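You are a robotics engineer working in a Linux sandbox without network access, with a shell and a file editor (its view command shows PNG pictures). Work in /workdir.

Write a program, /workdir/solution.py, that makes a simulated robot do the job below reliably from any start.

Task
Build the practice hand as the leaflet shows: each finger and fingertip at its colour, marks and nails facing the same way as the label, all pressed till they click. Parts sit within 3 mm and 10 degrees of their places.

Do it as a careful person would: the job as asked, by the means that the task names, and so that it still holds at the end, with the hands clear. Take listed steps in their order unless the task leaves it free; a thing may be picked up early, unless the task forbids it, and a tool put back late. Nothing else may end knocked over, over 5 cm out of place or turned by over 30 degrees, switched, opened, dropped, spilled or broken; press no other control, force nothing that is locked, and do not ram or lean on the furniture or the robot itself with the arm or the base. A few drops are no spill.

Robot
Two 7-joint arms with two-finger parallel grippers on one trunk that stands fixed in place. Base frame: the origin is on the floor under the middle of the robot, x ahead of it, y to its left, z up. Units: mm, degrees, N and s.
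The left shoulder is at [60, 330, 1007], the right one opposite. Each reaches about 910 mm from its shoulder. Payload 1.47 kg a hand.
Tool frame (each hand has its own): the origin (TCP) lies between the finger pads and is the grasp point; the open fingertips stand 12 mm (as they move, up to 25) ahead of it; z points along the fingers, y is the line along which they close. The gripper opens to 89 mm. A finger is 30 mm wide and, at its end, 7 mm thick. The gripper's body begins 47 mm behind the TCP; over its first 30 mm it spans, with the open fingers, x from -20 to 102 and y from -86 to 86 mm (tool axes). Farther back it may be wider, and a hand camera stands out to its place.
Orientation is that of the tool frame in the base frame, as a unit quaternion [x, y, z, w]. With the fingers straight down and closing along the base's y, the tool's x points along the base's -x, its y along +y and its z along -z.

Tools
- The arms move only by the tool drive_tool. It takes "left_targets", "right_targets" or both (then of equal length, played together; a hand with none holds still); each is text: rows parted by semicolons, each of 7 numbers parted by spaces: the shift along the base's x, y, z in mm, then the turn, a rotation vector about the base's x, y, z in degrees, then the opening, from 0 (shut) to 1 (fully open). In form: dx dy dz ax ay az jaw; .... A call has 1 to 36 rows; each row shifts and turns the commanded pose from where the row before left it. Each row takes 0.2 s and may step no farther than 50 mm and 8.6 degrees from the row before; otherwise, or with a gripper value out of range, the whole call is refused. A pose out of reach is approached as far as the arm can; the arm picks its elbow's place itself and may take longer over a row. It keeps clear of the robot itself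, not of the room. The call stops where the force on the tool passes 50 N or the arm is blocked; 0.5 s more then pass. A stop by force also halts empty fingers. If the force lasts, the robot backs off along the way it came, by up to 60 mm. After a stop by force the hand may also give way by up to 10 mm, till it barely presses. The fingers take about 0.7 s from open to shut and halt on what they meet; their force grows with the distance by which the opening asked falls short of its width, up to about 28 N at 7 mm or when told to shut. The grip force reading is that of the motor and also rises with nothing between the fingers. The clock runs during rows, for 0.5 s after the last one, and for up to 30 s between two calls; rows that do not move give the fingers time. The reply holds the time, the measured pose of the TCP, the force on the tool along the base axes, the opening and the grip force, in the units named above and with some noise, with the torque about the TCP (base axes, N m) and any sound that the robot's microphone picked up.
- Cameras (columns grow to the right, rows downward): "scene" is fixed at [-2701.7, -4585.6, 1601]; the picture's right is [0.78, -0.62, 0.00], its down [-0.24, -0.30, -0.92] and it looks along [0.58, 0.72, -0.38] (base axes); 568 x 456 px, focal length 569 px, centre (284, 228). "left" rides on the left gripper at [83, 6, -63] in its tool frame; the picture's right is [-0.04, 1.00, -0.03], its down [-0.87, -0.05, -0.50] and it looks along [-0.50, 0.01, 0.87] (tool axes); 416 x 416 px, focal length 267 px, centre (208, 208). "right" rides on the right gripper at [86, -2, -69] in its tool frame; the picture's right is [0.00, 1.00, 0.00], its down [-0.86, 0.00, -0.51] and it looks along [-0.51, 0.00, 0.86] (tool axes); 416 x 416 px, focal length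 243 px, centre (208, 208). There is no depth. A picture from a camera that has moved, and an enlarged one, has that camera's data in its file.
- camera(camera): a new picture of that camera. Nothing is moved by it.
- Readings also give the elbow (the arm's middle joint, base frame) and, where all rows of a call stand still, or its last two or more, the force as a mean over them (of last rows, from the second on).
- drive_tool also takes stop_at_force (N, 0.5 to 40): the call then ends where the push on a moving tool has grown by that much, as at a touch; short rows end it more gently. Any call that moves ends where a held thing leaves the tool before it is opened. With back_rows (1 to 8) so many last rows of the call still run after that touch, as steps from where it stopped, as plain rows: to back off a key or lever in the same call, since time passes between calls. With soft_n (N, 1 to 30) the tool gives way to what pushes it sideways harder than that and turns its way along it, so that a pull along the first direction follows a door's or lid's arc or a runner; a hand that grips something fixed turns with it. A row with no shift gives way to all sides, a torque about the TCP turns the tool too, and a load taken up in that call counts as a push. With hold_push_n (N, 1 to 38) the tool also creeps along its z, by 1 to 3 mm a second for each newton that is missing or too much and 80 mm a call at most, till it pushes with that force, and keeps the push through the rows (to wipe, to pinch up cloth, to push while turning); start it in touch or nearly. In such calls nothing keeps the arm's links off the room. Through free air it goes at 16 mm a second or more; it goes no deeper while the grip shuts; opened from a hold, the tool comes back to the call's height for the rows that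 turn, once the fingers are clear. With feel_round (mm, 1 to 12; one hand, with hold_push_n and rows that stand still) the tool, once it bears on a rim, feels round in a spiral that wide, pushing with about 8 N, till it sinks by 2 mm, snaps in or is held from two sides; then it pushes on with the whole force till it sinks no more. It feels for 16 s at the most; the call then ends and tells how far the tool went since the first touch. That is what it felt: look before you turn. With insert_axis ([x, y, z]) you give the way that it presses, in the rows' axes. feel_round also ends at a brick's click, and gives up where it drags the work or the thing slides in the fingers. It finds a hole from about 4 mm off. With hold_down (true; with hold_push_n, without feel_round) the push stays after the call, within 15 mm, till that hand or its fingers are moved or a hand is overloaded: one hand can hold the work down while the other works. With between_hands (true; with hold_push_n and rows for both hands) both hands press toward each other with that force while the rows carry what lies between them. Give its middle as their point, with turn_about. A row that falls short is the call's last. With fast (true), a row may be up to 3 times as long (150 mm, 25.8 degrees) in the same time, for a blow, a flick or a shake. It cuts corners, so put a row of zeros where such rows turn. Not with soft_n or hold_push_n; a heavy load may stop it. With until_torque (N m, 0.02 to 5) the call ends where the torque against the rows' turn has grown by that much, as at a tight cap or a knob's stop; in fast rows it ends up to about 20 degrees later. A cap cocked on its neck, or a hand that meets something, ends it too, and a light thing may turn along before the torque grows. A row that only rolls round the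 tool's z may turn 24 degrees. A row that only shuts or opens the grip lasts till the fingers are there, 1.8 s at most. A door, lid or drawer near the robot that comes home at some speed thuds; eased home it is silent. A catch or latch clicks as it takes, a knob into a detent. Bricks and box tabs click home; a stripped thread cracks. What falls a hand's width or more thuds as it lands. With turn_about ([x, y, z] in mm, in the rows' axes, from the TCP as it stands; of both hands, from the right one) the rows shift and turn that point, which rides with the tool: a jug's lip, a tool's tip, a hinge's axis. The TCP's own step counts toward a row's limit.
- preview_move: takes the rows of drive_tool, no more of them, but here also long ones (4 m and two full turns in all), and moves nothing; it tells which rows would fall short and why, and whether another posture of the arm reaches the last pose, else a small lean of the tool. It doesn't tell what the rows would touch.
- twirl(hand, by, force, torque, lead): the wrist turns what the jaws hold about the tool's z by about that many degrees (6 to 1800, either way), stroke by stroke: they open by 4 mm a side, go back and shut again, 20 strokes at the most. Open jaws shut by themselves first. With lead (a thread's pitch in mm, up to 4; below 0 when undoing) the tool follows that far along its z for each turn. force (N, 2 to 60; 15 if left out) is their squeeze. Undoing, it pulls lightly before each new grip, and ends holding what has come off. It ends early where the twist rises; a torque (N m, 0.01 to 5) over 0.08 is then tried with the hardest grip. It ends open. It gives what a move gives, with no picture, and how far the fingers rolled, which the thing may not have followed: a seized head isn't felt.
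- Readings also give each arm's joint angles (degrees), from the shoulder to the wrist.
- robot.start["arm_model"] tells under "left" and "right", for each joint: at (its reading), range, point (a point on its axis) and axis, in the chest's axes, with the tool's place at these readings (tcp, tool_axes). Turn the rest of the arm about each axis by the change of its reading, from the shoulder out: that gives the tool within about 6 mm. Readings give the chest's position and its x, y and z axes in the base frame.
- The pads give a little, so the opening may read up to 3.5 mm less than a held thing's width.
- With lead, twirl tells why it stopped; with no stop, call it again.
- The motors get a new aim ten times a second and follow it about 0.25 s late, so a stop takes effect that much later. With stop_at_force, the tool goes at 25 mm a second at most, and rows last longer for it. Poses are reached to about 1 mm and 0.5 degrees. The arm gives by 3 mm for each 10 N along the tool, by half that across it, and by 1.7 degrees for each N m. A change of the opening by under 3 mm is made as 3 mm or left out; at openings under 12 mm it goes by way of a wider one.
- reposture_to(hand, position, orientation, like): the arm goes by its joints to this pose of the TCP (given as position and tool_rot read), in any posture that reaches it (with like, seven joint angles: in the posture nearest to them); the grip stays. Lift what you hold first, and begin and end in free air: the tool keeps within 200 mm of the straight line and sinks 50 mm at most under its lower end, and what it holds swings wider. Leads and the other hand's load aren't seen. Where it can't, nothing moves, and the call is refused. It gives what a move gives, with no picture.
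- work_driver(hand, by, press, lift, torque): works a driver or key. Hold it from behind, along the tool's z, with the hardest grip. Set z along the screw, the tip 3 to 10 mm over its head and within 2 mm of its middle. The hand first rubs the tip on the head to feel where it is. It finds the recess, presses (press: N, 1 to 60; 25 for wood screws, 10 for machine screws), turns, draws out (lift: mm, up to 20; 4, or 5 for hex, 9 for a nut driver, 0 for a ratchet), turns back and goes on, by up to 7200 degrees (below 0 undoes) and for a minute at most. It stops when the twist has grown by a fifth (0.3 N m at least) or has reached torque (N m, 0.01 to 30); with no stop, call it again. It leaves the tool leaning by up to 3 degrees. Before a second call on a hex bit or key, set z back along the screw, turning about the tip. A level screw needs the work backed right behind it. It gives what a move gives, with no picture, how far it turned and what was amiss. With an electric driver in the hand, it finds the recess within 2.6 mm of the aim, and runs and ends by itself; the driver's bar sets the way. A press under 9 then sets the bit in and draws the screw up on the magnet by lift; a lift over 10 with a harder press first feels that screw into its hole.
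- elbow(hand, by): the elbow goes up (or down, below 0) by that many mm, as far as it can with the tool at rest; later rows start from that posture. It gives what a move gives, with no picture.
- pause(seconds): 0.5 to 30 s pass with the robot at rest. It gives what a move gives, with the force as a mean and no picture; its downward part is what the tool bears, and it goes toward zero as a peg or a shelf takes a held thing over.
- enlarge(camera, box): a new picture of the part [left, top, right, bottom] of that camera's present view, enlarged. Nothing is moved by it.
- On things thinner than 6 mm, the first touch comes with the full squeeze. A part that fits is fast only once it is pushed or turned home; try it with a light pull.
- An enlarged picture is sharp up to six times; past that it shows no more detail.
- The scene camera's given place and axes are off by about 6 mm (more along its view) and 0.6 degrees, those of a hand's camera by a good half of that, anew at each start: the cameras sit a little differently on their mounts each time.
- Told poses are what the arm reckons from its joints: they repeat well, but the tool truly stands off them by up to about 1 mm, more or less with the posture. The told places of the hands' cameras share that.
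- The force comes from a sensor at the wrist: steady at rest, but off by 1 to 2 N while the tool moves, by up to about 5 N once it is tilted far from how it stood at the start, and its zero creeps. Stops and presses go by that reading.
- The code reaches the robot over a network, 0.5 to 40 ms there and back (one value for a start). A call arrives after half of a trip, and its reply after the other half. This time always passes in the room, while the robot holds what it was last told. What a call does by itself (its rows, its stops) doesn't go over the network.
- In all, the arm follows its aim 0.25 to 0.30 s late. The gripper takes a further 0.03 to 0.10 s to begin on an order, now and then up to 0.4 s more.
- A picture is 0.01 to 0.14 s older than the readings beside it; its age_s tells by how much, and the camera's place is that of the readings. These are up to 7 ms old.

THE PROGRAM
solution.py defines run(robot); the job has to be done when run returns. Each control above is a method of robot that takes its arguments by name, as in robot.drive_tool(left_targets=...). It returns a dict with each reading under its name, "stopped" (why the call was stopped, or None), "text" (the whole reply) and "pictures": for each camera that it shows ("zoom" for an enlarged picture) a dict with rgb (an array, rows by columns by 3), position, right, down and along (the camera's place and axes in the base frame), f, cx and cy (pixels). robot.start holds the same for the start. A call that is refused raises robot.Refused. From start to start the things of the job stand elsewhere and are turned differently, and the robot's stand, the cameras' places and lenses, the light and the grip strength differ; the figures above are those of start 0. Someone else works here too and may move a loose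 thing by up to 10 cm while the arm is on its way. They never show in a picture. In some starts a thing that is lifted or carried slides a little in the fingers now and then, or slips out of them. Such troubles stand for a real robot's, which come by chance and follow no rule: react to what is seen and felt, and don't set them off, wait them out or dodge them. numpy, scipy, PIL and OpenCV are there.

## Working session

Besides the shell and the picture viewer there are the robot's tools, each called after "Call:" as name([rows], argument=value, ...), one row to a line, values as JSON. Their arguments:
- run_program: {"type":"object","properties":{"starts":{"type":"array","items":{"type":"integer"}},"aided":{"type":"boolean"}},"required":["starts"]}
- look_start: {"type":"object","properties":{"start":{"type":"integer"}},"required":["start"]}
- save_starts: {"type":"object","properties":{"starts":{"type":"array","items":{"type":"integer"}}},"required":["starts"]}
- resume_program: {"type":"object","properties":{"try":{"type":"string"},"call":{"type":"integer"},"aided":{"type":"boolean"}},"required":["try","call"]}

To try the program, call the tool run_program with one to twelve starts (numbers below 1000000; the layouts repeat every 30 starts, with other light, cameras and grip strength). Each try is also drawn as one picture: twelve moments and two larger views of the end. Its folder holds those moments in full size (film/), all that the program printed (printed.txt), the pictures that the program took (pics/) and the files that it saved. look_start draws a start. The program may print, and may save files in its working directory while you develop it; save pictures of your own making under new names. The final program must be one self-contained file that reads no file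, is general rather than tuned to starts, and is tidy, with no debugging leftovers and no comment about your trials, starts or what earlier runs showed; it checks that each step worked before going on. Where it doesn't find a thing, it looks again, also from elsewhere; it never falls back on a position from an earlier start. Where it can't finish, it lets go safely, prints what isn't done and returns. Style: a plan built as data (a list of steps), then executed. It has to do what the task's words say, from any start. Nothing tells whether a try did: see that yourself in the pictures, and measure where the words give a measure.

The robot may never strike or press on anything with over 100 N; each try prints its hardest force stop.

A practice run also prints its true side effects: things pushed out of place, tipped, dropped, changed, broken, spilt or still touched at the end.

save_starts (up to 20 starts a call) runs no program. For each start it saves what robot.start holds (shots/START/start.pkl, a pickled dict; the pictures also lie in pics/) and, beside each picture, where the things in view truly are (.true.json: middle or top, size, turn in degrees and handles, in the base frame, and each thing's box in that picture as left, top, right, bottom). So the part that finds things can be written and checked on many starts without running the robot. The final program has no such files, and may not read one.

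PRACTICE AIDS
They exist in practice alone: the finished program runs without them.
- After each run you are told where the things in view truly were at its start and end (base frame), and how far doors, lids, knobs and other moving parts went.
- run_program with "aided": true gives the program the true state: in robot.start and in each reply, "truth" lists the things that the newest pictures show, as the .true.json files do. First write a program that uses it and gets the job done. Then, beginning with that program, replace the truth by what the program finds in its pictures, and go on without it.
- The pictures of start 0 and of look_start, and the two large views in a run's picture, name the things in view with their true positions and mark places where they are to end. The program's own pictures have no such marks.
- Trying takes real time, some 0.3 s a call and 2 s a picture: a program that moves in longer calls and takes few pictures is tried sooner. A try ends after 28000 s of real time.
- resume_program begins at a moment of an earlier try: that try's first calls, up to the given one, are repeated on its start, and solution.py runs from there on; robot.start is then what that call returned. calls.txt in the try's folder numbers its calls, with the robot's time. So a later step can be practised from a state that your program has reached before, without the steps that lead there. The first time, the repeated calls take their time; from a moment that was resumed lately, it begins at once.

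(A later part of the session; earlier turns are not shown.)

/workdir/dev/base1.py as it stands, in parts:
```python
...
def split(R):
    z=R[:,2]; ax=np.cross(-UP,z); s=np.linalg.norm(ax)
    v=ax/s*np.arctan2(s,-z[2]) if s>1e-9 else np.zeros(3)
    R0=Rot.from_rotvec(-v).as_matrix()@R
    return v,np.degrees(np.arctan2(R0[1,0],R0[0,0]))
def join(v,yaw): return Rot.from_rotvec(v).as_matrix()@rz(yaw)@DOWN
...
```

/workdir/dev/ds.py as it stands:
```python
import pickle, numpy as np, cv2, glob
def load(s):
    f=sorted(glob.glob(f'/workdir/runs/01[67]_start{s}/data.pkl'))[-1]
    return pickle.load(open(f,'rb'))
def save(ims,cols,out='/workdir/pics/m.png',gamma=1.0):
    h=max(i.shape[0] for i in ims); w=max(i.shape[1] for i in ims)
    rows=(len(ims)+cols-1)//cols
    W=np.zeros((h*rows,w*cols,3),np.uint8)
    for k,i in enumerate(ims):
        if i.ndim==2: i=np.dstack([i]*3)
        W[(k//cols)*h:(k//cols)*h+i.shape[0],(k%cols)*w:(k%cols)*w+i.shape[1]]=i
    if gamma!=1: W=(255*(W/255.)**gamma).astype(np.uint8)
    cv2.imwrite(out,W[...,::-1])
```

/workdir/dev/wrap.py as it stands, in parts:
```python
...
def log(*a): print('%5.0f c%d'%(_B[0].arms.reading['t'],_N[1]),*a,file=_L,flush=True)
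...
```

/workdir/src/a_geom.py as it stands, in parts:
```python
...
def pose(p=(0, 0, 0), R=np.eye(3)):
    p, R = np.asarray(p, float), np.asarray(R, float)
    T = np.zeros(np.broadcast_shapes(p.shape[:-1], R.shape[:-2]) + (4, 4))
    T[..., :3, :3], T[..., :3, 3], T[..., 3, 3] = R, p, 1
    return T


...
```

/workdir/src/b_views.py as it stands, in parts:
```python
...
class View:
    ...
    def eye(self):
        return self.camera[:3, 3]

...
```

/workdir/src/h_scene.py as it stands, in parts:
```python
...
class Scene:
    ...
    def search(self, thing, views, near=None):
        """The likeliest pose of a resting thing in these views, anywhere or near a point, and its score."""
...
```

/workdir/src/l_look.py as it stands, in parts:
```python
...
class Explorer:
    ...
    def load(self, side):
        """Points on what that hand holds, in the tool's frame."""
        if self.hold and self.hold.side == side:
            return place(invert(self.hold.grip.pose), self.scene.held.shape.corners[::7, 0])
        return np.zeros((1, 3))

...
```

```bash
cd /workdir && cat dev/sv.py dev/lib.py; python3 dev/sv.py 45 25-27 big
```

```text
exec(open('/workdir/dev/lib.py').read())
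a=sys.argv[2:]; over='raw' not in a; big='big' in a
ns=[]
for x in a:
    if x[0].isdigit():
        p=x.split('-'); ns+=range(int(p[0]),int(p[-1])+1)
sheet_of(sys.argv[1],ns,min(len(ns),2 if big else 4),2 if big else 1,over)
import glob, sys, pickle, time, os
sys.path.insert(0,'/workdir/dev')
_src=''.join(open(f).read() for f in sorted(glob.glob('/workdir/src/*.py')))
open(f'/tmp/cat_{os.getpid()}.py','w').write(_src)
exec(compile(_src,f'/tmp/cat_{os.getpid()}.py','exec'))
from ds import load, save
np.set_printoptions(precision=2,suppress=True,linewidth=170)
STARTS=list(range(10))+list(range(40,50))
def mkviews(d):
    out=[]
    for p in d['pics']:
        v=View(p['pic'],p['side'],p['tool'],p['opening']); v.name=p['name']; out.append(v)
    return out
def prep(s,cal=True):
    d=load(s); V=mkviews(d); z=d['truth']['practice hand stand']['foot_top_z'][0]
    Z=[v for v in V if v.name!='start' and (v.name!='wide' or s>=10)]
    W={sd:table_colour([v for v in Z if v.side==sd and not v.name.startswith('close')],z) for sd in SIDES}
    W0={sd:table_colour([v for v in V if v.side==sd and v.name=='wide'],z) for sd in SIDES}
    if cal:
        c,z=pickle.load(open('/workdir/dev/cal.pkl','rb'))[s]
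        for v in V: v.camera=v.told@c[v.side]
    for v in V[2:]: classified(v,(W if v in Z else W0)[v.side],z)
    return d['truth'],V[2:],z
PAL=np.array([(255,0,0),(255,220,0),(0,200,180),(150,0,255),(255,0,200),(255,255,200),(0,90,255),(0,200,0),(0,0,0),(0,0,0),(0,0,0),(70,70,70)],float)
def shares(v): return (v.share/255@PAL[:v.share.shape[2]]).clip(0,255).astype(np.uint8)
def fingers(o): return boxes_shape(finger_boxes(o))
FAR=np.full((416,416),1e5)
def draw(view,items,scale=2,crop=None,gamma=0.75):
    im=cv2.resize((255*(view.rgb/255)**gamma).astype(np.uint8),None,fx=scale,fy=scale,interpolation=cv2.INTER_CUBIC); pts=[]
    for sh,T in items:
        o=outline(view,sh,T,FAR,3000)
        for p in o.at: im[int((p[1]+.5)*scale),int((p[0]+.5)*scale)]=(0,255,0); 
        pts.append(o.at)
    if crop:
        pts=np.concatenate(pts)
        if len(pts)<5: return np.zeros((crop,crop,3),np.uint8)
        c=(pts.min(0)+pts.max(0))/2*scale; c=np.clip(c,crop/2,416*scale-crop/2).astype(int)-crop//2
        im=im[c[1]:c[1]+crop,c[0]:c[0]+crop]
    return im
TN={'leaflet':'practice hand leaflet','rack':'pink parts board','stand':'practice hand stand','palm':'plastic palm','palm board':'grey parts board','red finger':'plastic thumb','yellow finger':'plastic index finger','teal finger':'plastic long finger','purple finger':'plastic ring finger','pink finger':'plastic little finger',**{c+' tip':c+' fingertip' for c in COLOURS}}
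TRUTHS=pickle.load(open('/workdir/dev/truths.pkl','rb'))
def truth(s): return TRUTHS[s%30 if s%30<10 else s%30+30]
def inst(s): return pickle.load(open(f'/workdir/dev/inst_{s%30 if s%30<10 else s%30+30}.pkl','rb'))
def wide(s):
    f=sorted(glob.glob(f'/workdir/runs/01[79]_start{s}/data.pkl'))[-1]
    V=[v for v in mkviews(pickle.load(open(f,'rb'))) if v.name=='wide']
    cf=f'/tmp/cal_{s}.pkl'
    for sd in SIDES:
        own=[v for v in V if v.side==sd]; W=table_colour(own,760)
        for v in own: classified(v,W,760)
    if not os.path.exists(cf): r=calibrate(V,760); pickle.dump(r,open(cf,'wb'))
    c,z=pickle.load(open(cf,'rb'))
    for v in V: v.camera=v.told@c[v.side]
    return V,z
def show_relief(S):
    h=S.relief()-S.table
    im=cv2.applyColorMap((np.sqrt(h.clip(0,280)/280)*255).astype(np.uint8),cv2.COLORMAP_TURBO)[...,::-1].copy()
    im[abs(S.inland)<1.5]=255
    return cv2.resize(im[::-1,::-1],None,fx=.5,fy=.5,interpolation=cv2.INTER_AREA)
def rundir(r):
    return sorted(glob.glob(f'/workdir/runs/{r}*'))[-1] if '_' in r else sorted(glob.glob(f'/workdir/runs/*_start{r}'))[-1]
def scene_of(st):
    S=Scene(st['table'])
    for n,(T,f) in st['things'].items():
        if n in S.things: S.things[n].pose,S.things[n].fitted=T,f
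    S.held=st['held'] and S.things[st['held']]; S.clutter=st['clutter'].astype(np.float32)
    a,b,c=st['inland']; g=lattice(*map(range,(ZONE[1]-ZONE[0]).astype(int))).reshape(*(ZONE[1]-ZONE[0]).astype(int),2)
    S.inland=(a+g[...,0]*(b-a)/100+g[...,1]*(c-a)/100).astype(np.float32)
    return S
def getv(r,n):
    d=pickle.load(open(f'{rundir(r)}/v{n:03d}.pkl','rb')); st=d.get('state')
    if st is None: st=pickle.load(open(f'{rundir(r)}/v009.pkl','rb'))['state']
    v=classified(View(d['pic'],d['side'],d['tool'],d['opening'],st['correction'][d['side']]),st['white'][d['side']],st['table']); v.n=n
    S=scene_of(st); v.st=st
    if st['hold']: v.load=[replace(S.held,pose=v.tool@invert(st['hold'][1]))]
    return v,S
def sheet_of(r,ns,cols=4,scale=1,over=True):
    ims=[]
    for n in ns:
        v,S=getv(r,n)
        im=draw(v,[(t.shape,t.pose) for t in S.known()+v.load if v.glimpses(t.middle,t.shape.radius)] if over else [],scale)
        cv2.putText(im,str(n),(4,18),0,.6,(255,255,0),2); ims.append(im)
    save(ims,cols)
def _d(A,B):
    D=invert(A)@B
    with np.printoptions(precision=1): return 'd%s r%s'%(D[:3,3],rotvec(D[:3,:3]))
```

View /workdir/pics/m.png

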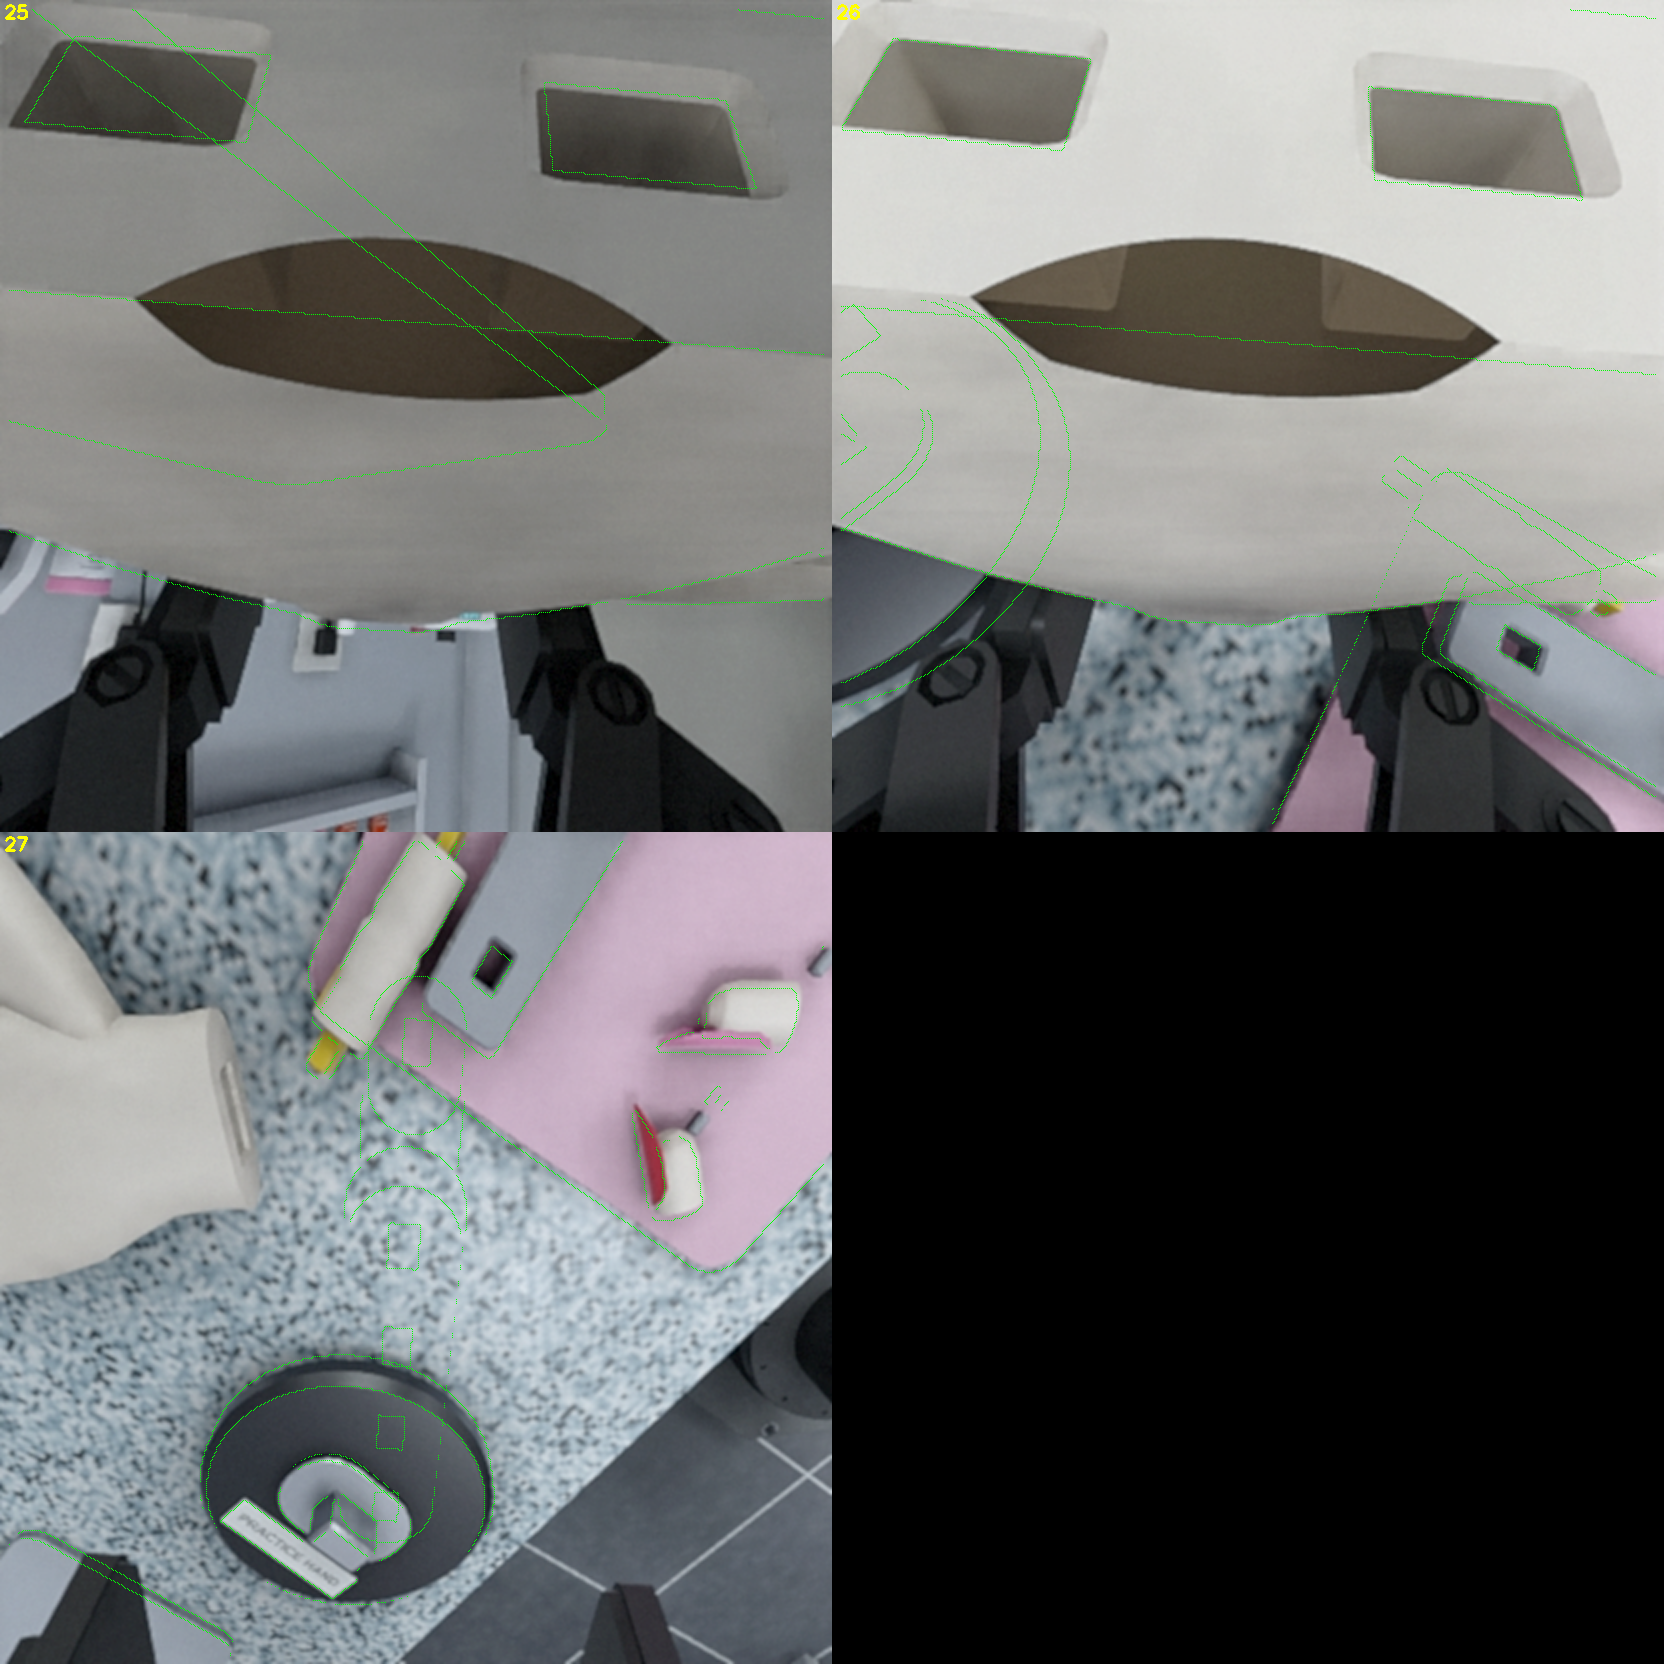

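```bash
cd /workdir && echo == 41; sed -n '/PART purple finger/,/DONE purple finger/p;/PART red tip/,/DONE red tip/p' runs/026_start41/log.txt | grep -v "jaw [1-9]" | sed 's/; the commanded pose is now the measured one//' | cut -c1-200
```

```text
== 41
  826 c307 PART purple finger
  826 c307  grip left w17 lean 0 twist -35 padend [ 8.   0.  42.9] total 2.9
  831 c309   see v79 purple finger 0.67  d[-0.1 -0.  -0.3] r[-0.  -0.1 -1.3] err[ 1 -1  0]
  831 c309  grip left w17 lean 0 twist -36 padend [ 8.   0.  42.9] total 2.9
  838 c312   feel None {'beyond': 0} off [-0.  -0.4  0. ] F [-0.6  0.1 -0.1]
  841 c314   jaw 0 -> 16.4 F [-0.5  0.2  0. ]
  841 c315   inhand v80 0.64 d[ 0.   0.6 -0. ] r[ 1.4 -0.2 -1. ] err[ 1 -1  0]
  845 c317  next home [514.  225.2 885.4] z[  0  -1 100] yaw-86 lean 1 twist 109 cam high
  845 c318    STOP None stopped in row 6 (left hand): the held thing left the tool
  847 c318   push None stopped in row 6 (left hand): the held thing left the tool moved [-14.8  26.7  30.3] 28.1deg F [-0.7  0.1 -0.6] op 0.0
  847 c318 SETBACK the purple finger is no longer in the grip
  849 c319 SETBACK the purple finger is no longer in the grip
  849 c319  HUNT purple finger [584.9  90.6 928.3]
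  860 c325   see v83 purple finger -0.36 REJECTED d[-2.3  0.2  0.1] r[-0.3  3.   0.2] err[-125  -44   36]
  860 c325   see v83 purple finger 0.78  d[   6.4 -127.1  -11.3] r[ 66.5 -67.8 -55.4] err[ 0  0 -1]
  860 c325  grip left w17 lean 9 twist -35 padend [-0.1 -4.  12.5] total 13.6
  871 c327   see v84 purple finger 0.71  d[ 0.  -0.1  0.8] r[ 0.1 -0.1  3.9] err[ 0  0 -1]
  871 c327  grip left w17 lean 9 twist -35 padend [-0.3 -4.  12.5] total 13.1
  880 c330   feel 2.9 {'beyond': np.float64(3.375811136710591)} off [ 0.8 -0.   2.9] F [-0.9  0.6  0.5]
  882 c332   jaw 0 -> 17.6 F [-1.1  0.3 -0.2]
  882 c333   inhand v85 0.57 d[ 0.2  0.4 -0. ] r[ 0.8 -0.4  4.6] err[ 1 -1 -1]
  886 c335  next spot [635.  164.6 759.3] z[  0 100   0] yaw180 lean 5 twist 105 cam high
  894 c337   inhand v86 0.55 d[-0.   0.1  0. ] r[0.1 0.3 0.1] err[-1  0 -2]
  898 c338   feel -1.3 {'beyond': 8, 'slow': 10} off [ 0.3  0.5 -1.3] F [-0.3  0.3  0.1]
  901 c340  grip left w17 lean 30 twist 102 padend [ 0.2  1.  34.5] total 9.5
  906 c342   see v87 purple finger 0.60  d[-0.3 -0.8  1. ] r[ 0.3 -0.   3.3] err[-1  0 -1]
  906 c342  grip left w17 lean 30 twist 103 padend [ 0.3  1.  14.5] total 9.1
  917 c345   feel -1.8 {'beyond': np.float64(4.62377647285906)} off [ 0.8  0.2 -1.8] F [-1.1  0.4  0.5]
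  920 c347   jaw 0 -> 17.2 F [-0.6  0.5 -0.1]
  920 c348   inhand v88 0.42 d[-0.4  0.2 -0.1] r[ 0.3 -0.  -2. ] err[-1  0 -1]
  923 c350  next rack [586.6 103.2 769.1] z[  0   0 100] yaw110 lean 60 twist 29 cam high
  932 c352   see v89 rack 0.52  d[-0.4  0.5 -0.5] r[-0.   0.   0.2] err[ 0  0 -1]
  934 c354   inhand v90 0.59 d[-0.2 -0.2 -0.2] r[-0.2  0.2 -0.3] err[0 0 0]
  934 c354   refine rack d[ 0.2 -0.1 -0.1] r[-0.1  0.  -0. ]
  940 c356   feel 1.4 {'beyond': 2, 'slow': 30} off [0.4 0.3 1.4] F [-3.1  1.2 -0.9]
  952 c362   see v92 purple finger 0.73  d[ 1.2 -0.5 -0.2] r[-0.1 -0.1  0.3] err[ 0  0 -1]
  952 c362  grip left w17 lean 0 twist -47 padend [ 0.   0.  42.9] total 3.0
  959 c364   see v93 purple finger 0.65  d[-0.6 -0.1  0. ] r[-0.1  0.1  0.3] err[ 0 -1 -1]
  959 c364  grip left w17 lean 0 twist -46 padend [ 0.   0.  42.9] total 2.9
  967 c367   feel None {'beyond': 0} off [ 0.7 -0.  -0. ] F [-0.7  0.2 -0.2]
  969 c369   jaw 0 -> 16.8 F [-0.6  0.2 -0.4]
  969 c370   inhand v94 0.57 d[-0.1  0.5 -0. ] r[ 0.6  0.  -0.5] err[ 0 -1 -1]
  973 c372  next home [514.  225.2 885.4] z[  0  -1 100] yaw-86 lean 1 twist 108 cam high
  980 c374   see v95 stand 0.61  d[ 0.3 -0.7 -0.2] r[-0.  -0.1  0.3] 
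  983 c376   inhand v96 0.48 d[-0.1  0.  -0. ] r[0.  0.2 0.5] err[ 0  0 -1]
  983 c376   refine palm d[0.3 0.4 0.2] r[ 0.  -0.2 -0.2]
  989 c378   feel 1.2 {'beyond': 2, 'slow': 30} off [-0.2 -0.8  1.2] F [-0.5  0.3  0.1]
  992 c379   push 16  moved [ 1.2  0.  -0.4] 0.5deg F [-1.4  1.1 16.3] op 16.8
  992 c380    ! ['heard: snap']
  995 c380   push 25  moved [-1.   0.6 -1.4] 0.2deg F [-2.6  1.2 24.9] op 16.8
  998 c382 DONE purple finger
 1232 c466 PART red tip
 1232 c466  grip left w17 lean 1 twist -35 padend [-8.  0.  6.] total 1.3
 1239 c468   see v115 red tip 0.55  d[ 0.4 -0.  -0. ] r[-0.7 -0.8  0.5] err[ 0 -1  0]
 1239 c468  grip left w17 lean 0 twist -35 padend [-8.  0.  6.] total 1.3
 1248 c471   feel None {'beyond': 0} off [-0.   1.   0.1] F [-0.3  0.7 -0.2]
 1251 c473   jaw 0 -> 16.8 F [-0.6  0.6 -0.1]
 1251 c474   inhand v116 0.45 d[-0.   0.6 -0. ] r[ 0.3 -0.   1.6] err[ 0 -1  0]
 1254 c476  next home [508.4 303.7 875.7] z[  0   0 100] yaw-86 lean 0 twist 95 cam low
 1263 c478   see v117 stand 0.62  d[0.8 0.1 0.3] r[-0.  -0.  -0.2] 
 1266 c480   inhand v118 0.24 d[-0.6  0.5  0.1] r[ 1.1  2.  -3.6] err[ 0 -1 -1]
 1266 c480   refine red finger d[-0.7 -0.4 -0.3] r[ 0.1 -0.1  0.1]
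 1270 c482   feel 8.2 {'beyond': 2, 'slow': 30} off [0.4 0.6 8.2] F [-0.3  0.2  0. ]
 1274 c483   push 10  moved [-0.1  0.1 -0.3] 0.6deg F [0.4 1.1 8.9] op 16.8
 1290 c484   push 10  moved [-3.5  3.2  0.1] 3.4deg F [-1.1 -3.4  7.4] op 16.4
 1294 c485   push 10  moved [ 0.1 -2.2  0.1] 0.6deg F [ 0.2 -0.7  8.9] op 16.4
 1296 c487   inhand v119 0.24 d[0.4 0.3 1.5] r[ 0.4 -0.6 -7.7] err[ 0 -1 -1]
 1296 c487   refine red finger d[-0.   0.  -0.2] r[-0.1 -0.1 -0.2]
 1300 c489   feel 8.6 {'beyond': 2, 'slow': 30} off [0.3 0.4 8.6] F [-0.6  0.2 -0.6]
 1303 c490   push 10  moved [-0.2  0.1 -0.1] 0.3deg F [-0.6 -0.3  9.4] op 16.4
 1303 c491    STOP None stopped in row 2 (left hand): it sank and bears again, or is held from two sides
 1311 c491   push 10 stopped in row 2 (left hand): it sank and bears again, or is held from two sides moved [ 1.9 -4.8 -8.9] 0.7deg F [-0.7  0.7  0.4] op 16.4
 1314 c492   push 10  moved [ 0.1  0.2 -0.1] 0.4deg F [-1.6 -0.2 11.8] op 16.4
 1317 c493   push 16  moved [-0.1  0.   0. ] 0.3deg F [-1.7  0.4 17.4] op 16.4
 1320 c494   push 25  moved [-0.4 -0.4 -1.4] 0.4deg F [-1.3 -0.3 24.6] op 16.4
 1323 c495   push 32  moved [ 0.2  0.3 -2.5] 0.5deg F [-1.   0.7 30.4] op 16.4
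 1327 c497 SETBACK it did not click
 1329 c498  grip left w17 lean 0 twist 96 padend [-8.   0.   1.5] total 1.0
 1333 c500   see v120 red tip 0.35  d[3.6 1.2 1.1] r[ 3.2  4.2 -7.6] err[1 1 1]
 1333 c500  grip left w17 lean 7 twist 88 padend [-7.8  0.   4.1] total 3.3
 1341 c503   feel None {'beyond': 0} off [ 0.5 -0.1  0.6] F [-0.5  0.5 -0.3]
 1344 c505   jaw 0 -> 16.8 F [-0.5 -1.  -0.4]
 1344 c506   inhand v121 0.40 d[-1.6 -0.1 -0.1] r[1.4 5.1 1.1] err[0 0 1]
 1348 c508  next home [508.4 303.8 875.5] z[  0   0 100] yaw-87 lean 15 twist 94 cam low
 1352 c510   see v122 stand 0.59  d[-7.6 -6.8  0.2] r[-0.   0.  -9.1] 
 1352 c510 SETBACK the stand has moved
 1354 c511  next home [511.6 310.5 875.7] z[  0   0 100] yaw-96 lean 15 twist 84 cam low
 1358 c513   see v123 stand 0.61  d[-0.5  0.1  0.1] r[ 0.  -0.  -0.2] 
 1361 c515   inhand v124 0.26 d[-0.2  0.4  0.1] r[0.7 0.8 1.3] err[0 1 1]
 1361 c515   refine red finger d[-0.3 -0.2  0.1] r[ 0.   0.2 -1.4]
 1365 c517   feel 10.0 {'beyond': 2, 'slow': 30} off [ 0.4 -0.4 10. ] F [-0.1  0.4 -0.2]
 1368 c518   push 10  moved [0.3 0.4 0. ] 1.2deg F [-0.1  0.4  9.8] op 16.8
 1368 c519    STOP None stopped in row 2 (left hand): it sank and bears again, or is held from two sides
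 1378 c519   push 10 stopped in row 2 (left hand): it sank and bears again, or is held from two sides moved [ 1.   2.9 -5.2] 0.9deg F [ 0.  -0.1  0.5] op 16.8
 1382 c520   push 10  moved [ 0.1  0.5 -1.4] 1.4deg F [-1.8  0.7  9.5] op 16.8
 1382 c521    ! ['heard: snap']
 1384 c521   push 16  moved [-0.2  0.1 -2.7] 0.4deg F [ 0.4  0.4 13.7] op 16.8
 1388 c523 DONE red tip
```

```bash
cd /workdir && python3 dev/sv.py 41 117-124 && python3 - <<'E'
import pickle
for n in list(range(80,97))+list(range(116,125)):
    t=pickle.load(open(f'/workdir/runs/026_start41/v{n:03d}.pkl','rb'))['truth']
    print(n,[(k[-9:],v['centre'],v.get('yaw',v.get('turn'))) for k,v in t.items() if k in (('gel brush',) if n<100 else ('practice hand stand','plastic thumb','red fingertip'))])
print(t['plastic thumb'])
E
```

```text
80 [('gel brush', [736.0, 174.0, 755.0], -79.0)]
81 [('gel brush', [736.0, 174.0, 755.0], -79.0)]
82 [('gel brush', [769.0, 179.0, 755.0], -80.0)]
83 [('gel brush', [769.0, 179.0, 755.0], -80.0)]
84 [('gel brush', [769.0, 179.0, 755.0], -80.0)]
85 [('gel brush', [769.0, 179.0, 755.0], -80.0)]
86 [('gel brush', [769.0, 179.0, 755.0], -80.0)]
87 [('gel brush', [769.0, 179.0, 755.0], -80.0)]
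88 [('gel brush', [769.0, 179.0, 755.0], -80.0)]
89 [('gel brush', [769.0, 179.0, 755.0], -80.0)]
90 [('gel brush', [769.0, 179.0, 755.0], -80.0)]
91 [('gel brush', [736.0, 174.0, 755.0], -79.0)]
92 [('gel brush', [769.0, 179.0, 755.0], -80.0)]
93 [('gel brush', [769.0, 179.0, 755.0], -80.0)]
94 [('gel brush', [769.0, 179.0, 755.0], -80.0)]
95 [('gel brush', [736.0, 174.0, 755.0], -79.0)]
96 [('gel brush', [736.0, 174.0, 755.0], -79.0)]
116 [('and stand', [513.0, 238.0, 773.0], -86.0), ('tic thumb', [508.0, 304.0, 858.0], -86.0), ('fingertip', [502.0, 35.0, 774.0], 111.0)]
117 [('and stand', [513.0, 238.0, 773.0], -86.0), ('tic thumb', [508.0, 304.0, 858.0], -86.0), ('fingertip', [507.0, 305.0, 963.0], -93.0)]
118 [('and stand', [513.0, 238.0, 773.0], -86.0), ('tic thumb', [508.0, 304.0, 858.0], -86.0), ('fingertip', [509.0, 304.0, 917.0], -93.0)]
119 [('and stand', [509.0, 243.0, 773.0], -91.0), ('tic thumb', [511.0, 310.0, 858.0], -93.0), ('fingertip', [502.0, 307.0, 911.0], -99.0)]
120 [('and stand', [505.0, 245.0, 773.0], -96.0), ('tic thumb', [512.0, 312.0, 858.0], -98.0), ('fingertip', [508.0, 298.0, 893.0], -93.0)]
121 [('and stand', [505.0, 245.0, 773.0], -96.0), ('tic thumb', [512.0, 312.0, 858.0], -98.0), ('fingertip', [508.0, 299.0, 893.0], -94.0)]
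122 [('and stand', [505.0, 245.0, 773.0], -96.0), ('tic thumb', [512.0, 312.0, 858.0], -98.0), ('fingertip', [508.0, 303.0, 962.0], -87.0)]
123 [('and stand', [505.0, 245.0, 773.0], -96.0), ('tic thumb', [512.0, 312.0, 858.0], -98.0), ('fingertip', [511.0, 310.0, 962.0], -96.0)]
124 [('and stand', [505.0, 245.0, 773.0], -96.0), ('tic thumb', [512.0, 312.0, 858.0], -98.0), ('fingertip', [512.0, 310.0, 916.0], -97.0)]
{'name': 'plastic thumb', 'centre': [512.0, 312.0, 858.0], 'size': [18.0, 18.0, 55.0], 'yaw': -98.0, 'tilt': 0, 'foot_top_z': [830.0, 885.0]}
```

View /workdir/pics/m.png

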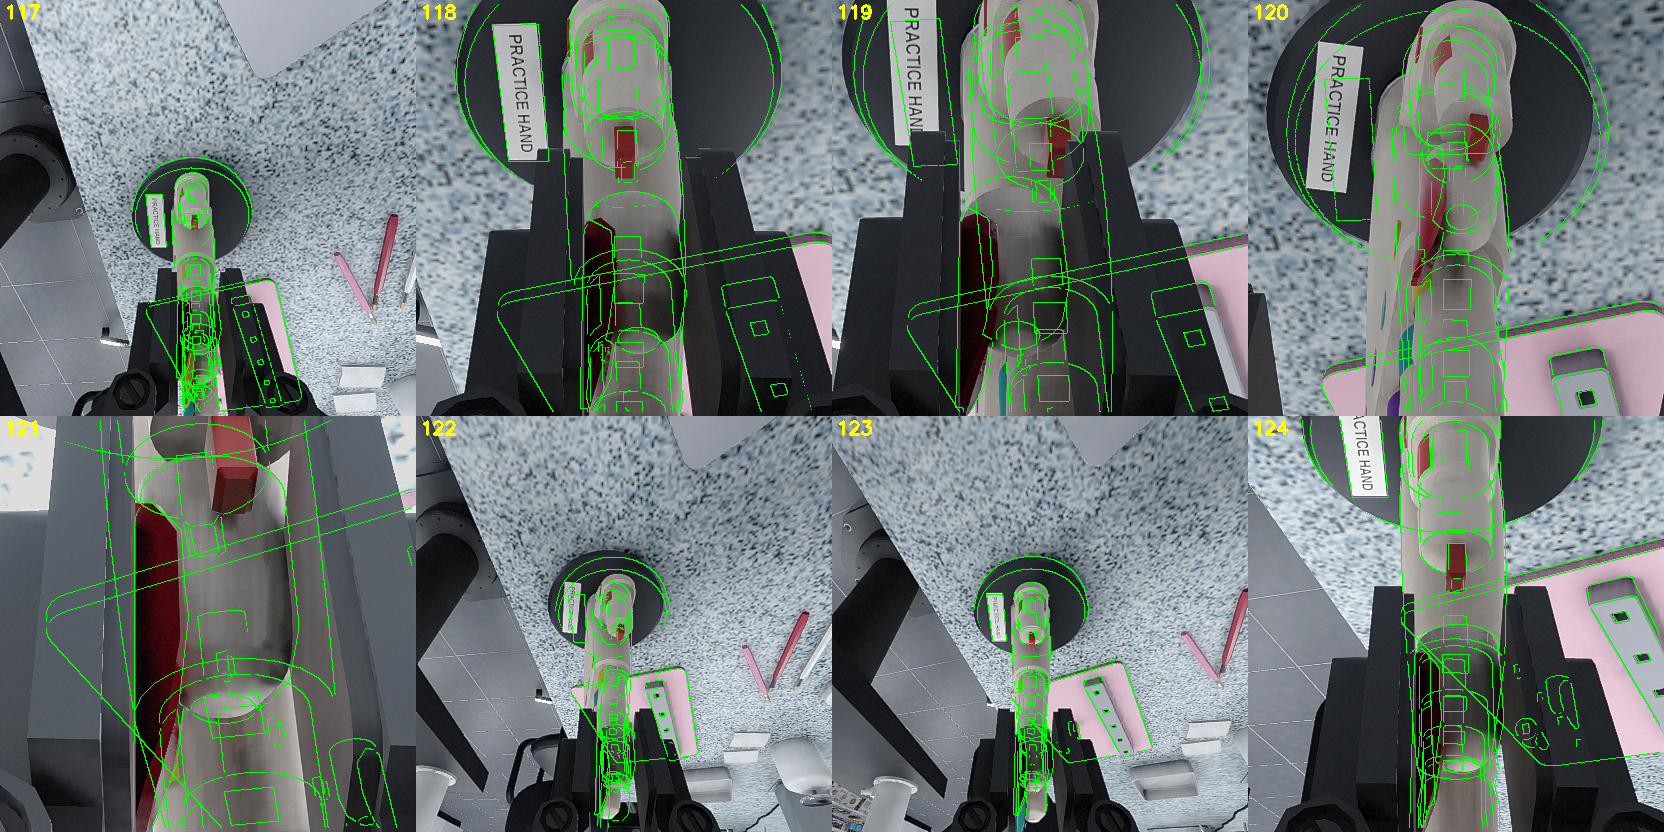

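```bash
cd /workdir && cat > dev/ins.py <<'E'
import sys,re,glob,pickle,numpy as np
from scipy.spatial.transform import Rotation
TN={'rack':'pink parts board','stand':'practice hand stand','palm':'plastic palm','red finger':'plastic thumb','yellow finger':'plastic index finger','teal finger':'plastic long finger','purple finger':'plastic ring finger','pink finger':'plastic little finger',**{c+' tip':c+' fingertip' for c in 'red yellow teal purple pink'.split()}}
only='bad' in sys.argv; n=[0,0]
for r in sorted(sum([glob.glob(f'/workdir/runs/{a}*') for a in sys.argv[1:]],[])):
    L=open(r+'/log.txt').read().splitlines()
    for i,l in enumerate(L):
        if 'PART' in l: part=l.split('PART ')[1]
        if ' next ' in l: nx=re.search(r'next (\w+).*lean (\d+)',l).groups()
        if ' inhand ' in l: ih=l
        if ' refine ' in l:
            base=re.search(r'refine (.*) d\[',l).group(1)
            v=int(re.search(r'inhand v(\d+)',ih).group(1)); sc=ih.split()[4]
            f=[x for x in L[i+1:i+3] if 'feel' in x]
            if not f: continue
            d=pickle.load(open(f'{r}/v{v:03d}.pkl','rb')); st=d['state']; t=d['truth']
            dd,rr=[np.array(x.split(),float) for x in re.findall(r' [dr]\[(.*?)\]',ih)]
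            T=d['tool']@np.linalg.inv(st['hold'][1]); D=np.eye(4); D[:3,:3]=Rotation.from_rotvec(rr,degrees=True).as_matrix(); D[:3,3]=dd; T=T@D
            yaw=np.degrees(np.arctan2(T[1,0],T[0,0])); B=st['things'][base][0]; by=np.degrees(np.arctan2(B[1,0],B[0,0]))
            w=lambda a:(a+180)%360-180
            tp,tb=t.get(TN[part]),t.get(TN[base])
            gy=st['hold'][1][:3,1]
            j=i+1; P=[]
            while j<len(L) and not any(k in L[j] for k in ('jaw','inhand')):
                if 'push' in L[j]: P.append(L[j].split()[3])
                j+=1
            n[0]+=1; bad=P[:2] in (['10','10'],['6','6']); n[1]+=bad
            if not only or P[:1] in (['10'],['6']): print(r[-7:],f'v{v:<3d} {part:14s}{nx[0]:5s} ln{nx[1]:>2s} pad{np.degrees(np.arctan2(gy[1],gy[0]))%180:4.0f} sc',sc,'yawerr %3.0f'%w(yaw-tp['yaw']) if tp else '','tilt',tp and tp['tilt'],'base %3.0f'%w(by-tb['yaw']) if tb else '','touch',f[0].split()[3],' '.join(P))
print(n)
E
python3 dev/ins.py 026_start4[01] 026_start60 026_start49
```

```text
start40 v62  palm          home  ln 1 pad  90 sc 0.53 yawerr   0 tilt 1 base   0 touch 2.4 16 25 32
start40 v66  teal finger   home  ln10 pad  28 sc 0.42 yawerr   2 tilt 1 base  -0 touch 10.4 10
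start40 v70  yellow finger home  ln20 pad 120 sc 0.45 yawerr   1 tilt 1 base  -0 touch 10.6 10
start40 v77  red finger    rack  ln30 pad 106 sc 0.35 yawerr   1 tilt 0 base   0 touch 0.4 
start40 v83  red finger    rack  ln10 pad  40 sc 0.35 yawerr   4 tilt 0 base   0 touch 1.5 
start40 v89  red finger    rack  ln20 pad 122 sc 0.60 yawerr   1 tilt 0 base   0 touch 0.5 
start40 v95  red finger    home  ln20 pad 120 sc 0.45 yawerr   1 tilt 0 base   0 touch 2.0 16 25
start40 v99  pink finger   rack  ln60 pad  65 sc 0.43 yawerr   1 tilt 1 base   0 touch 1.5 
start40 v105 pink finger   home  ln10 pad  25 sc 0.49 yawerr   3 tilt 0 base   0 touch 10.0 10 16 25
start40 v109 purple finger home  ln31 pad  90 sc 0.41 yawerr   1 tilt 0 base   1 touch 10.8 10 16 25
start40 v124 teal tip      home  ln 3 pad  75 sc 0.42 yawerr   1 tilt 3 base   1 touch 6.1 10
start40 v135 yellow tip    home  ln 2 pad 120 sc 0.65 yawerr   0 tilt 1 base   0 touch 5.6 10
start40 v157 red tip       home  ln 1 pad  89 sc 0.20 yawerr   1 tilt 2 base   0 touch 8.1 10 16
start40 v161 pink tip      home  ln31 pad  94 sc 0.42 yawerr   1 tilt 1 base   2 touch 7.9 10 10 10
start40 v176 purple tip    home  ln 3 pad  84 sc 0.56 yawerr   0 tilt 2 base  -0 touch 7.4 10
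start41 v34  palm          home  ln 1 pad  90 sc 0.50 yawerr  -0 tilt 0 base   0 touch 0.4 16 25 32
start41 v38  teal finger   home  ln10 pad 119 sc 0.50 yawerr   1 tilt 0 base   0 touch 10.7 10 16 25
start41 v45  yellow finger rack  ln45 pad  74 sc 0.51 yawerr   0 tilt 3 base  -1 touch 12.0 6 6 6
start41 v46  yellow finger rack  ln45 pad  76 sc 0.60 yawerr   0 tilt 6 base  -0 touch 12.8 6 6 6
start41 v52  yellow finger home  ln 1 pad  77 sc 0.43 yawerr   0 tilt 0 base   0 touch 2.3 16
start41 v59  red finger    rack  ln30 pad 135 sc 0.49 yawerr  -0 tilt 0 base  -0 touch -0.1 
start41 v65  red finger    home  ln 1 pad  90 sc 0.34 yawerr  -1 tilt 0 base   0 touch 10.0 10 16 25 32
start41 v72  pink finger   rack  ln45 pad  74 sc 0.53 yawerr  -0 tilt 1 base  -1 touch -0.2 
start41 v78  pink finger   home  ln 1 pad 118 sc 0.60 yawerr   1 tilt 0 base  -0 touch 2.3 16
start41 v90  purple finger rack  ln60 pad 165 sc 0.59 yawerr  -1 tilt 0 base  -0 touch 1.4 
start41 v96  purple finger home  ln 1 pad  91 sc 0.48 yawerr   0 tilt 0 base   0 touch 1.2 16 25
start41 v103 teal tip      home  ln 1 pad  90 sc 0.46 yawerr   0 tilt 1 base  -0 touch 8.1 10
start41 v114 yellow tip    home  ln 1 pad  59 sc 0.49 yawerr   1 tilt 2 base   2 touch 5.9 10 16
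start41 v118 red tip       home  ln 0 pad  89 sc 0.24 yawerr   3 tilt 0 base  -0 touch 8.2 10 10 10
start41 v119 red tip       home  ln 0 pad  89 sc 0.24 yawerr   2 tilt 5 base   7 touch 8.6 10 10 10 16 25 32
start41 v124 red tip       home  ln15 pad  89 sc 0.26 yawerr   3 tilt 2 base   2 touch 10.0 10 10 10 16
start41 v128 pink tip      home  ln 2 pad  90 sc 0.52 yawerr   0 tilt 2 base   0 touch 3.8 16
start41 v135 purple tip    home  ln 1 pad  91 sc 0.52 yawerr  -1 tilt 1 base  -0 touch 8.2 10 10 10
start49 v24  palm          home  ln 0 pad  90 sc 0.55 yawerr  -0 tilt 0 base   0 touch -0.2 16 25
start49 v28  teal finger   rack  ln11 pad  75 sc 0.66 yawerr  -0 tilt 0 base  -0 touch 0.7 
start49 v34  teal finger   home  ln10 pad 148 sc 0.52 yawerr   2 tilt 0 base  -0 touch 9.8 10
start49 v41  yellow finger rack  ln30 pad 106 sc 0.52 yawerr   0 tilt 0 base  -0 touch 0.9 
start49 v47  yellow finger home  ln20 pad 120 sc 0.48 yawerr   0 tilt 0 base  -0 touch 2.1 16 25
start49 v51  red finger    palm  ln60 pad 173 sc 0.68 yawerr   1 tilt 0 base  -0 touch 0.4 
start49 v57  red finger    home  ln 1 pad  89 sc 0.35 yawerr   0 tilt 1 base   1 touch 11.3 10 10 10 16
start49 v74  pink finger   rack  ln31 pad 105 sc 0.46 yawerr  -0 tilt 1 base  -0 touch 0.6 
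start49 v80  pink finger   home  ln10 pad  14 sc 0.54 yawerr   2 tilt 0 base   0 touch 1.9 16 25
start60 v42  palm          home  ln 2 pad  90 sc 0.47 yawerr  -0 tilt 2 base  -0 touch 20.9 10 10 10 16 25
start60 v46  teal finger   rack  ln10 pad  28 sc 0.58 yawerr   0 tilt 0 base   0 touch 11.0 6
start60 v52  teal finger   home  ln 0 pad 105 sc 0.57 yawerr   0 tilt 0 base   1 touch 9.5 10 16
start60 v69  yellow finger rack  ln52 pad 169 sc 0.62 yawerr  -0 tilt 0 base   1 touch 11.4 6
start60 v75  yellow finger home  ln 1 pad  74 sc 0.52 yawerr   0 tilt 1 base   0 touch 11.2 10 16 25 32
start60 v82  red finger    rack  ln31 pad  67 sc 0.43 yawerr   0 tilt 0 base   0 touch 0.5 
start60 v88  red finger    home  ln 1 pad 105 sc 0.56 yawerr   0 tilt 1 base   0 touch 9.7 10 16
start60 v95  pink finger   home  ln31 pad  96 sc 0.40 yawerr  -0 tilt 0 base   0 touch 12.3 10 10 10 16 25
start60 v101 purple finger home  ln 1 pad 103 sc 0.57 yawerr  -1 tilt 0 base   0 touch 3.7 16
start60 v146 teal tip      home  ln 1 pad  75 sc 0.62 yawerr   1 tilt 1 base  -1 touch 7.4 10 16
start60 v162 yellow tip    home  ln 1 pad  75 sc 0.59 yawerr  -0 tilt 3 base   0 touch 7.5 10 16
start60 v169 red tip       home  ln 3 pad 104 sc 0.53 yawerr   2 tilt 3 base  -1 touch 5.9 10 16
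start60 v173 pink tip      home  ln 1 pad 121 sc 0.69 yawerr   1 tilt 1 base   3 touch 6.7 10 16
start60 v184 purple tip    home  ln 0 pad  90 sc 0.36 yawerr  -1 tilt 1 base   1 touch 7.5 10
[56, 10]
```

```bash
cd /workdir && cat > dev/lg.sh <<'E'
#!/bin/bash
# lg.sh run part
d=$(ls -d /workdir/runs/*$1 | tail -1)
sed -n "/PART $2/,/DONE $2/p" $d/log.txt | grep -v "jaw [1-9]" | sed 's/; the commanded pose.*measured one//; s/stopped in row [0-9]* ([a-z]* hand): //; s/{.beyond[^}]*}//; s/  */ /g; s/\[ /[/g' | awk '{k=$3 $4 $5 $7; if($3=="grip" && k==p) next; if($3=="grip") p=k; if($3=="next") p=""; print}' | cut -d' ' -f2- | cut -c1-170
E
chmod +x dev/lg.sh; grep -n -B6 -A3 "50 N\|passed" runs/026_start40/log.txt | cut -c1-200 | head -30; grep "STOP" runs/026_start*/log.txt | grep -v "sank\|left the tool" | cut -c1-150
```

```text
562- 1897 c762   feel 7.4 {'beyond': 2, 'slow': 30} off [ 0.1 -0.   7.4] F [ 0.2  0.1 -0.4]
563- 1897 c763    ! ['heard: snap']
564- 1901 c763   push 10  moved [-0.8  0.3 -7.4] 0.6deg F [0.  0.2 9.7] op 16.7
565- 1903 c764   jaw 33 -> 32.3 F [ 0.5  0.2 -0.2]
566- 1904 c765 DONE purple tip
567- 1912 c767   feel None {'beyond': 0} off [-0.1  0.  -0.1] F [ 0.1  0.1 -0.3]
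568: 1912 c768    STOP 25 stopped in row 10 (left hand): the force on the tool passed its limit at 50 N (the readings are from after the stop); the commanded pose is now the me
569- 1918 c770  HUNT stand [671.6  89.3 791.2]
570- 1934 c776   see v179 stand 0.73  d[-0.6 -3.6  0.7] r[ 0.  -0.1  0.1] 
571- 1934 c776  PUSHED stand [ 8.5 -3.8  0.7]
runs/026_start40/log.txt:  138 c41    STOP 10 stopped in row 3 (left hand): the force on the tool changed by as much as was asked; the commanded pose 
runs/026_start40/log.txt:  165 c51    STOP 25 stopped in row 15 (left hand): the force on the tool changed by as much as was asked; the commanded pose
runs/026_start40/log.txt: 1912 c768    STOP 25 stopped in row 10 (left hand): the force on the tool passed its limit at 50 N (the readings are from af
runs/026_start40/log.txt: 1946 c780    STOP 25 stopped in row 9 (left hand): the force on the tool changed by as much as was asked; the commanded pose
runs/026_start40/log.txt: 1980 c792    STOP 25 stopped in row 14 (left hand): the force on the tool changed by as much as was asked; the commanded pos
runs/026_start45/log.txt:  135 c41    STOP 25 stopped in row 11 (left hand): the force on the tool changed by as much as was asked; the commanded pose
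runs/026_start45/log.txt:  166 c52    STOP 25 stopped in row 18 (left hand): the force on the tool changed by as much as was asked; the commanded pose
runs/026_start49/log.txt:  134 c41    STOP 25 stopped in row 12 (left hand): the force on the tool changed by as much as was asked; the commanded pose
```

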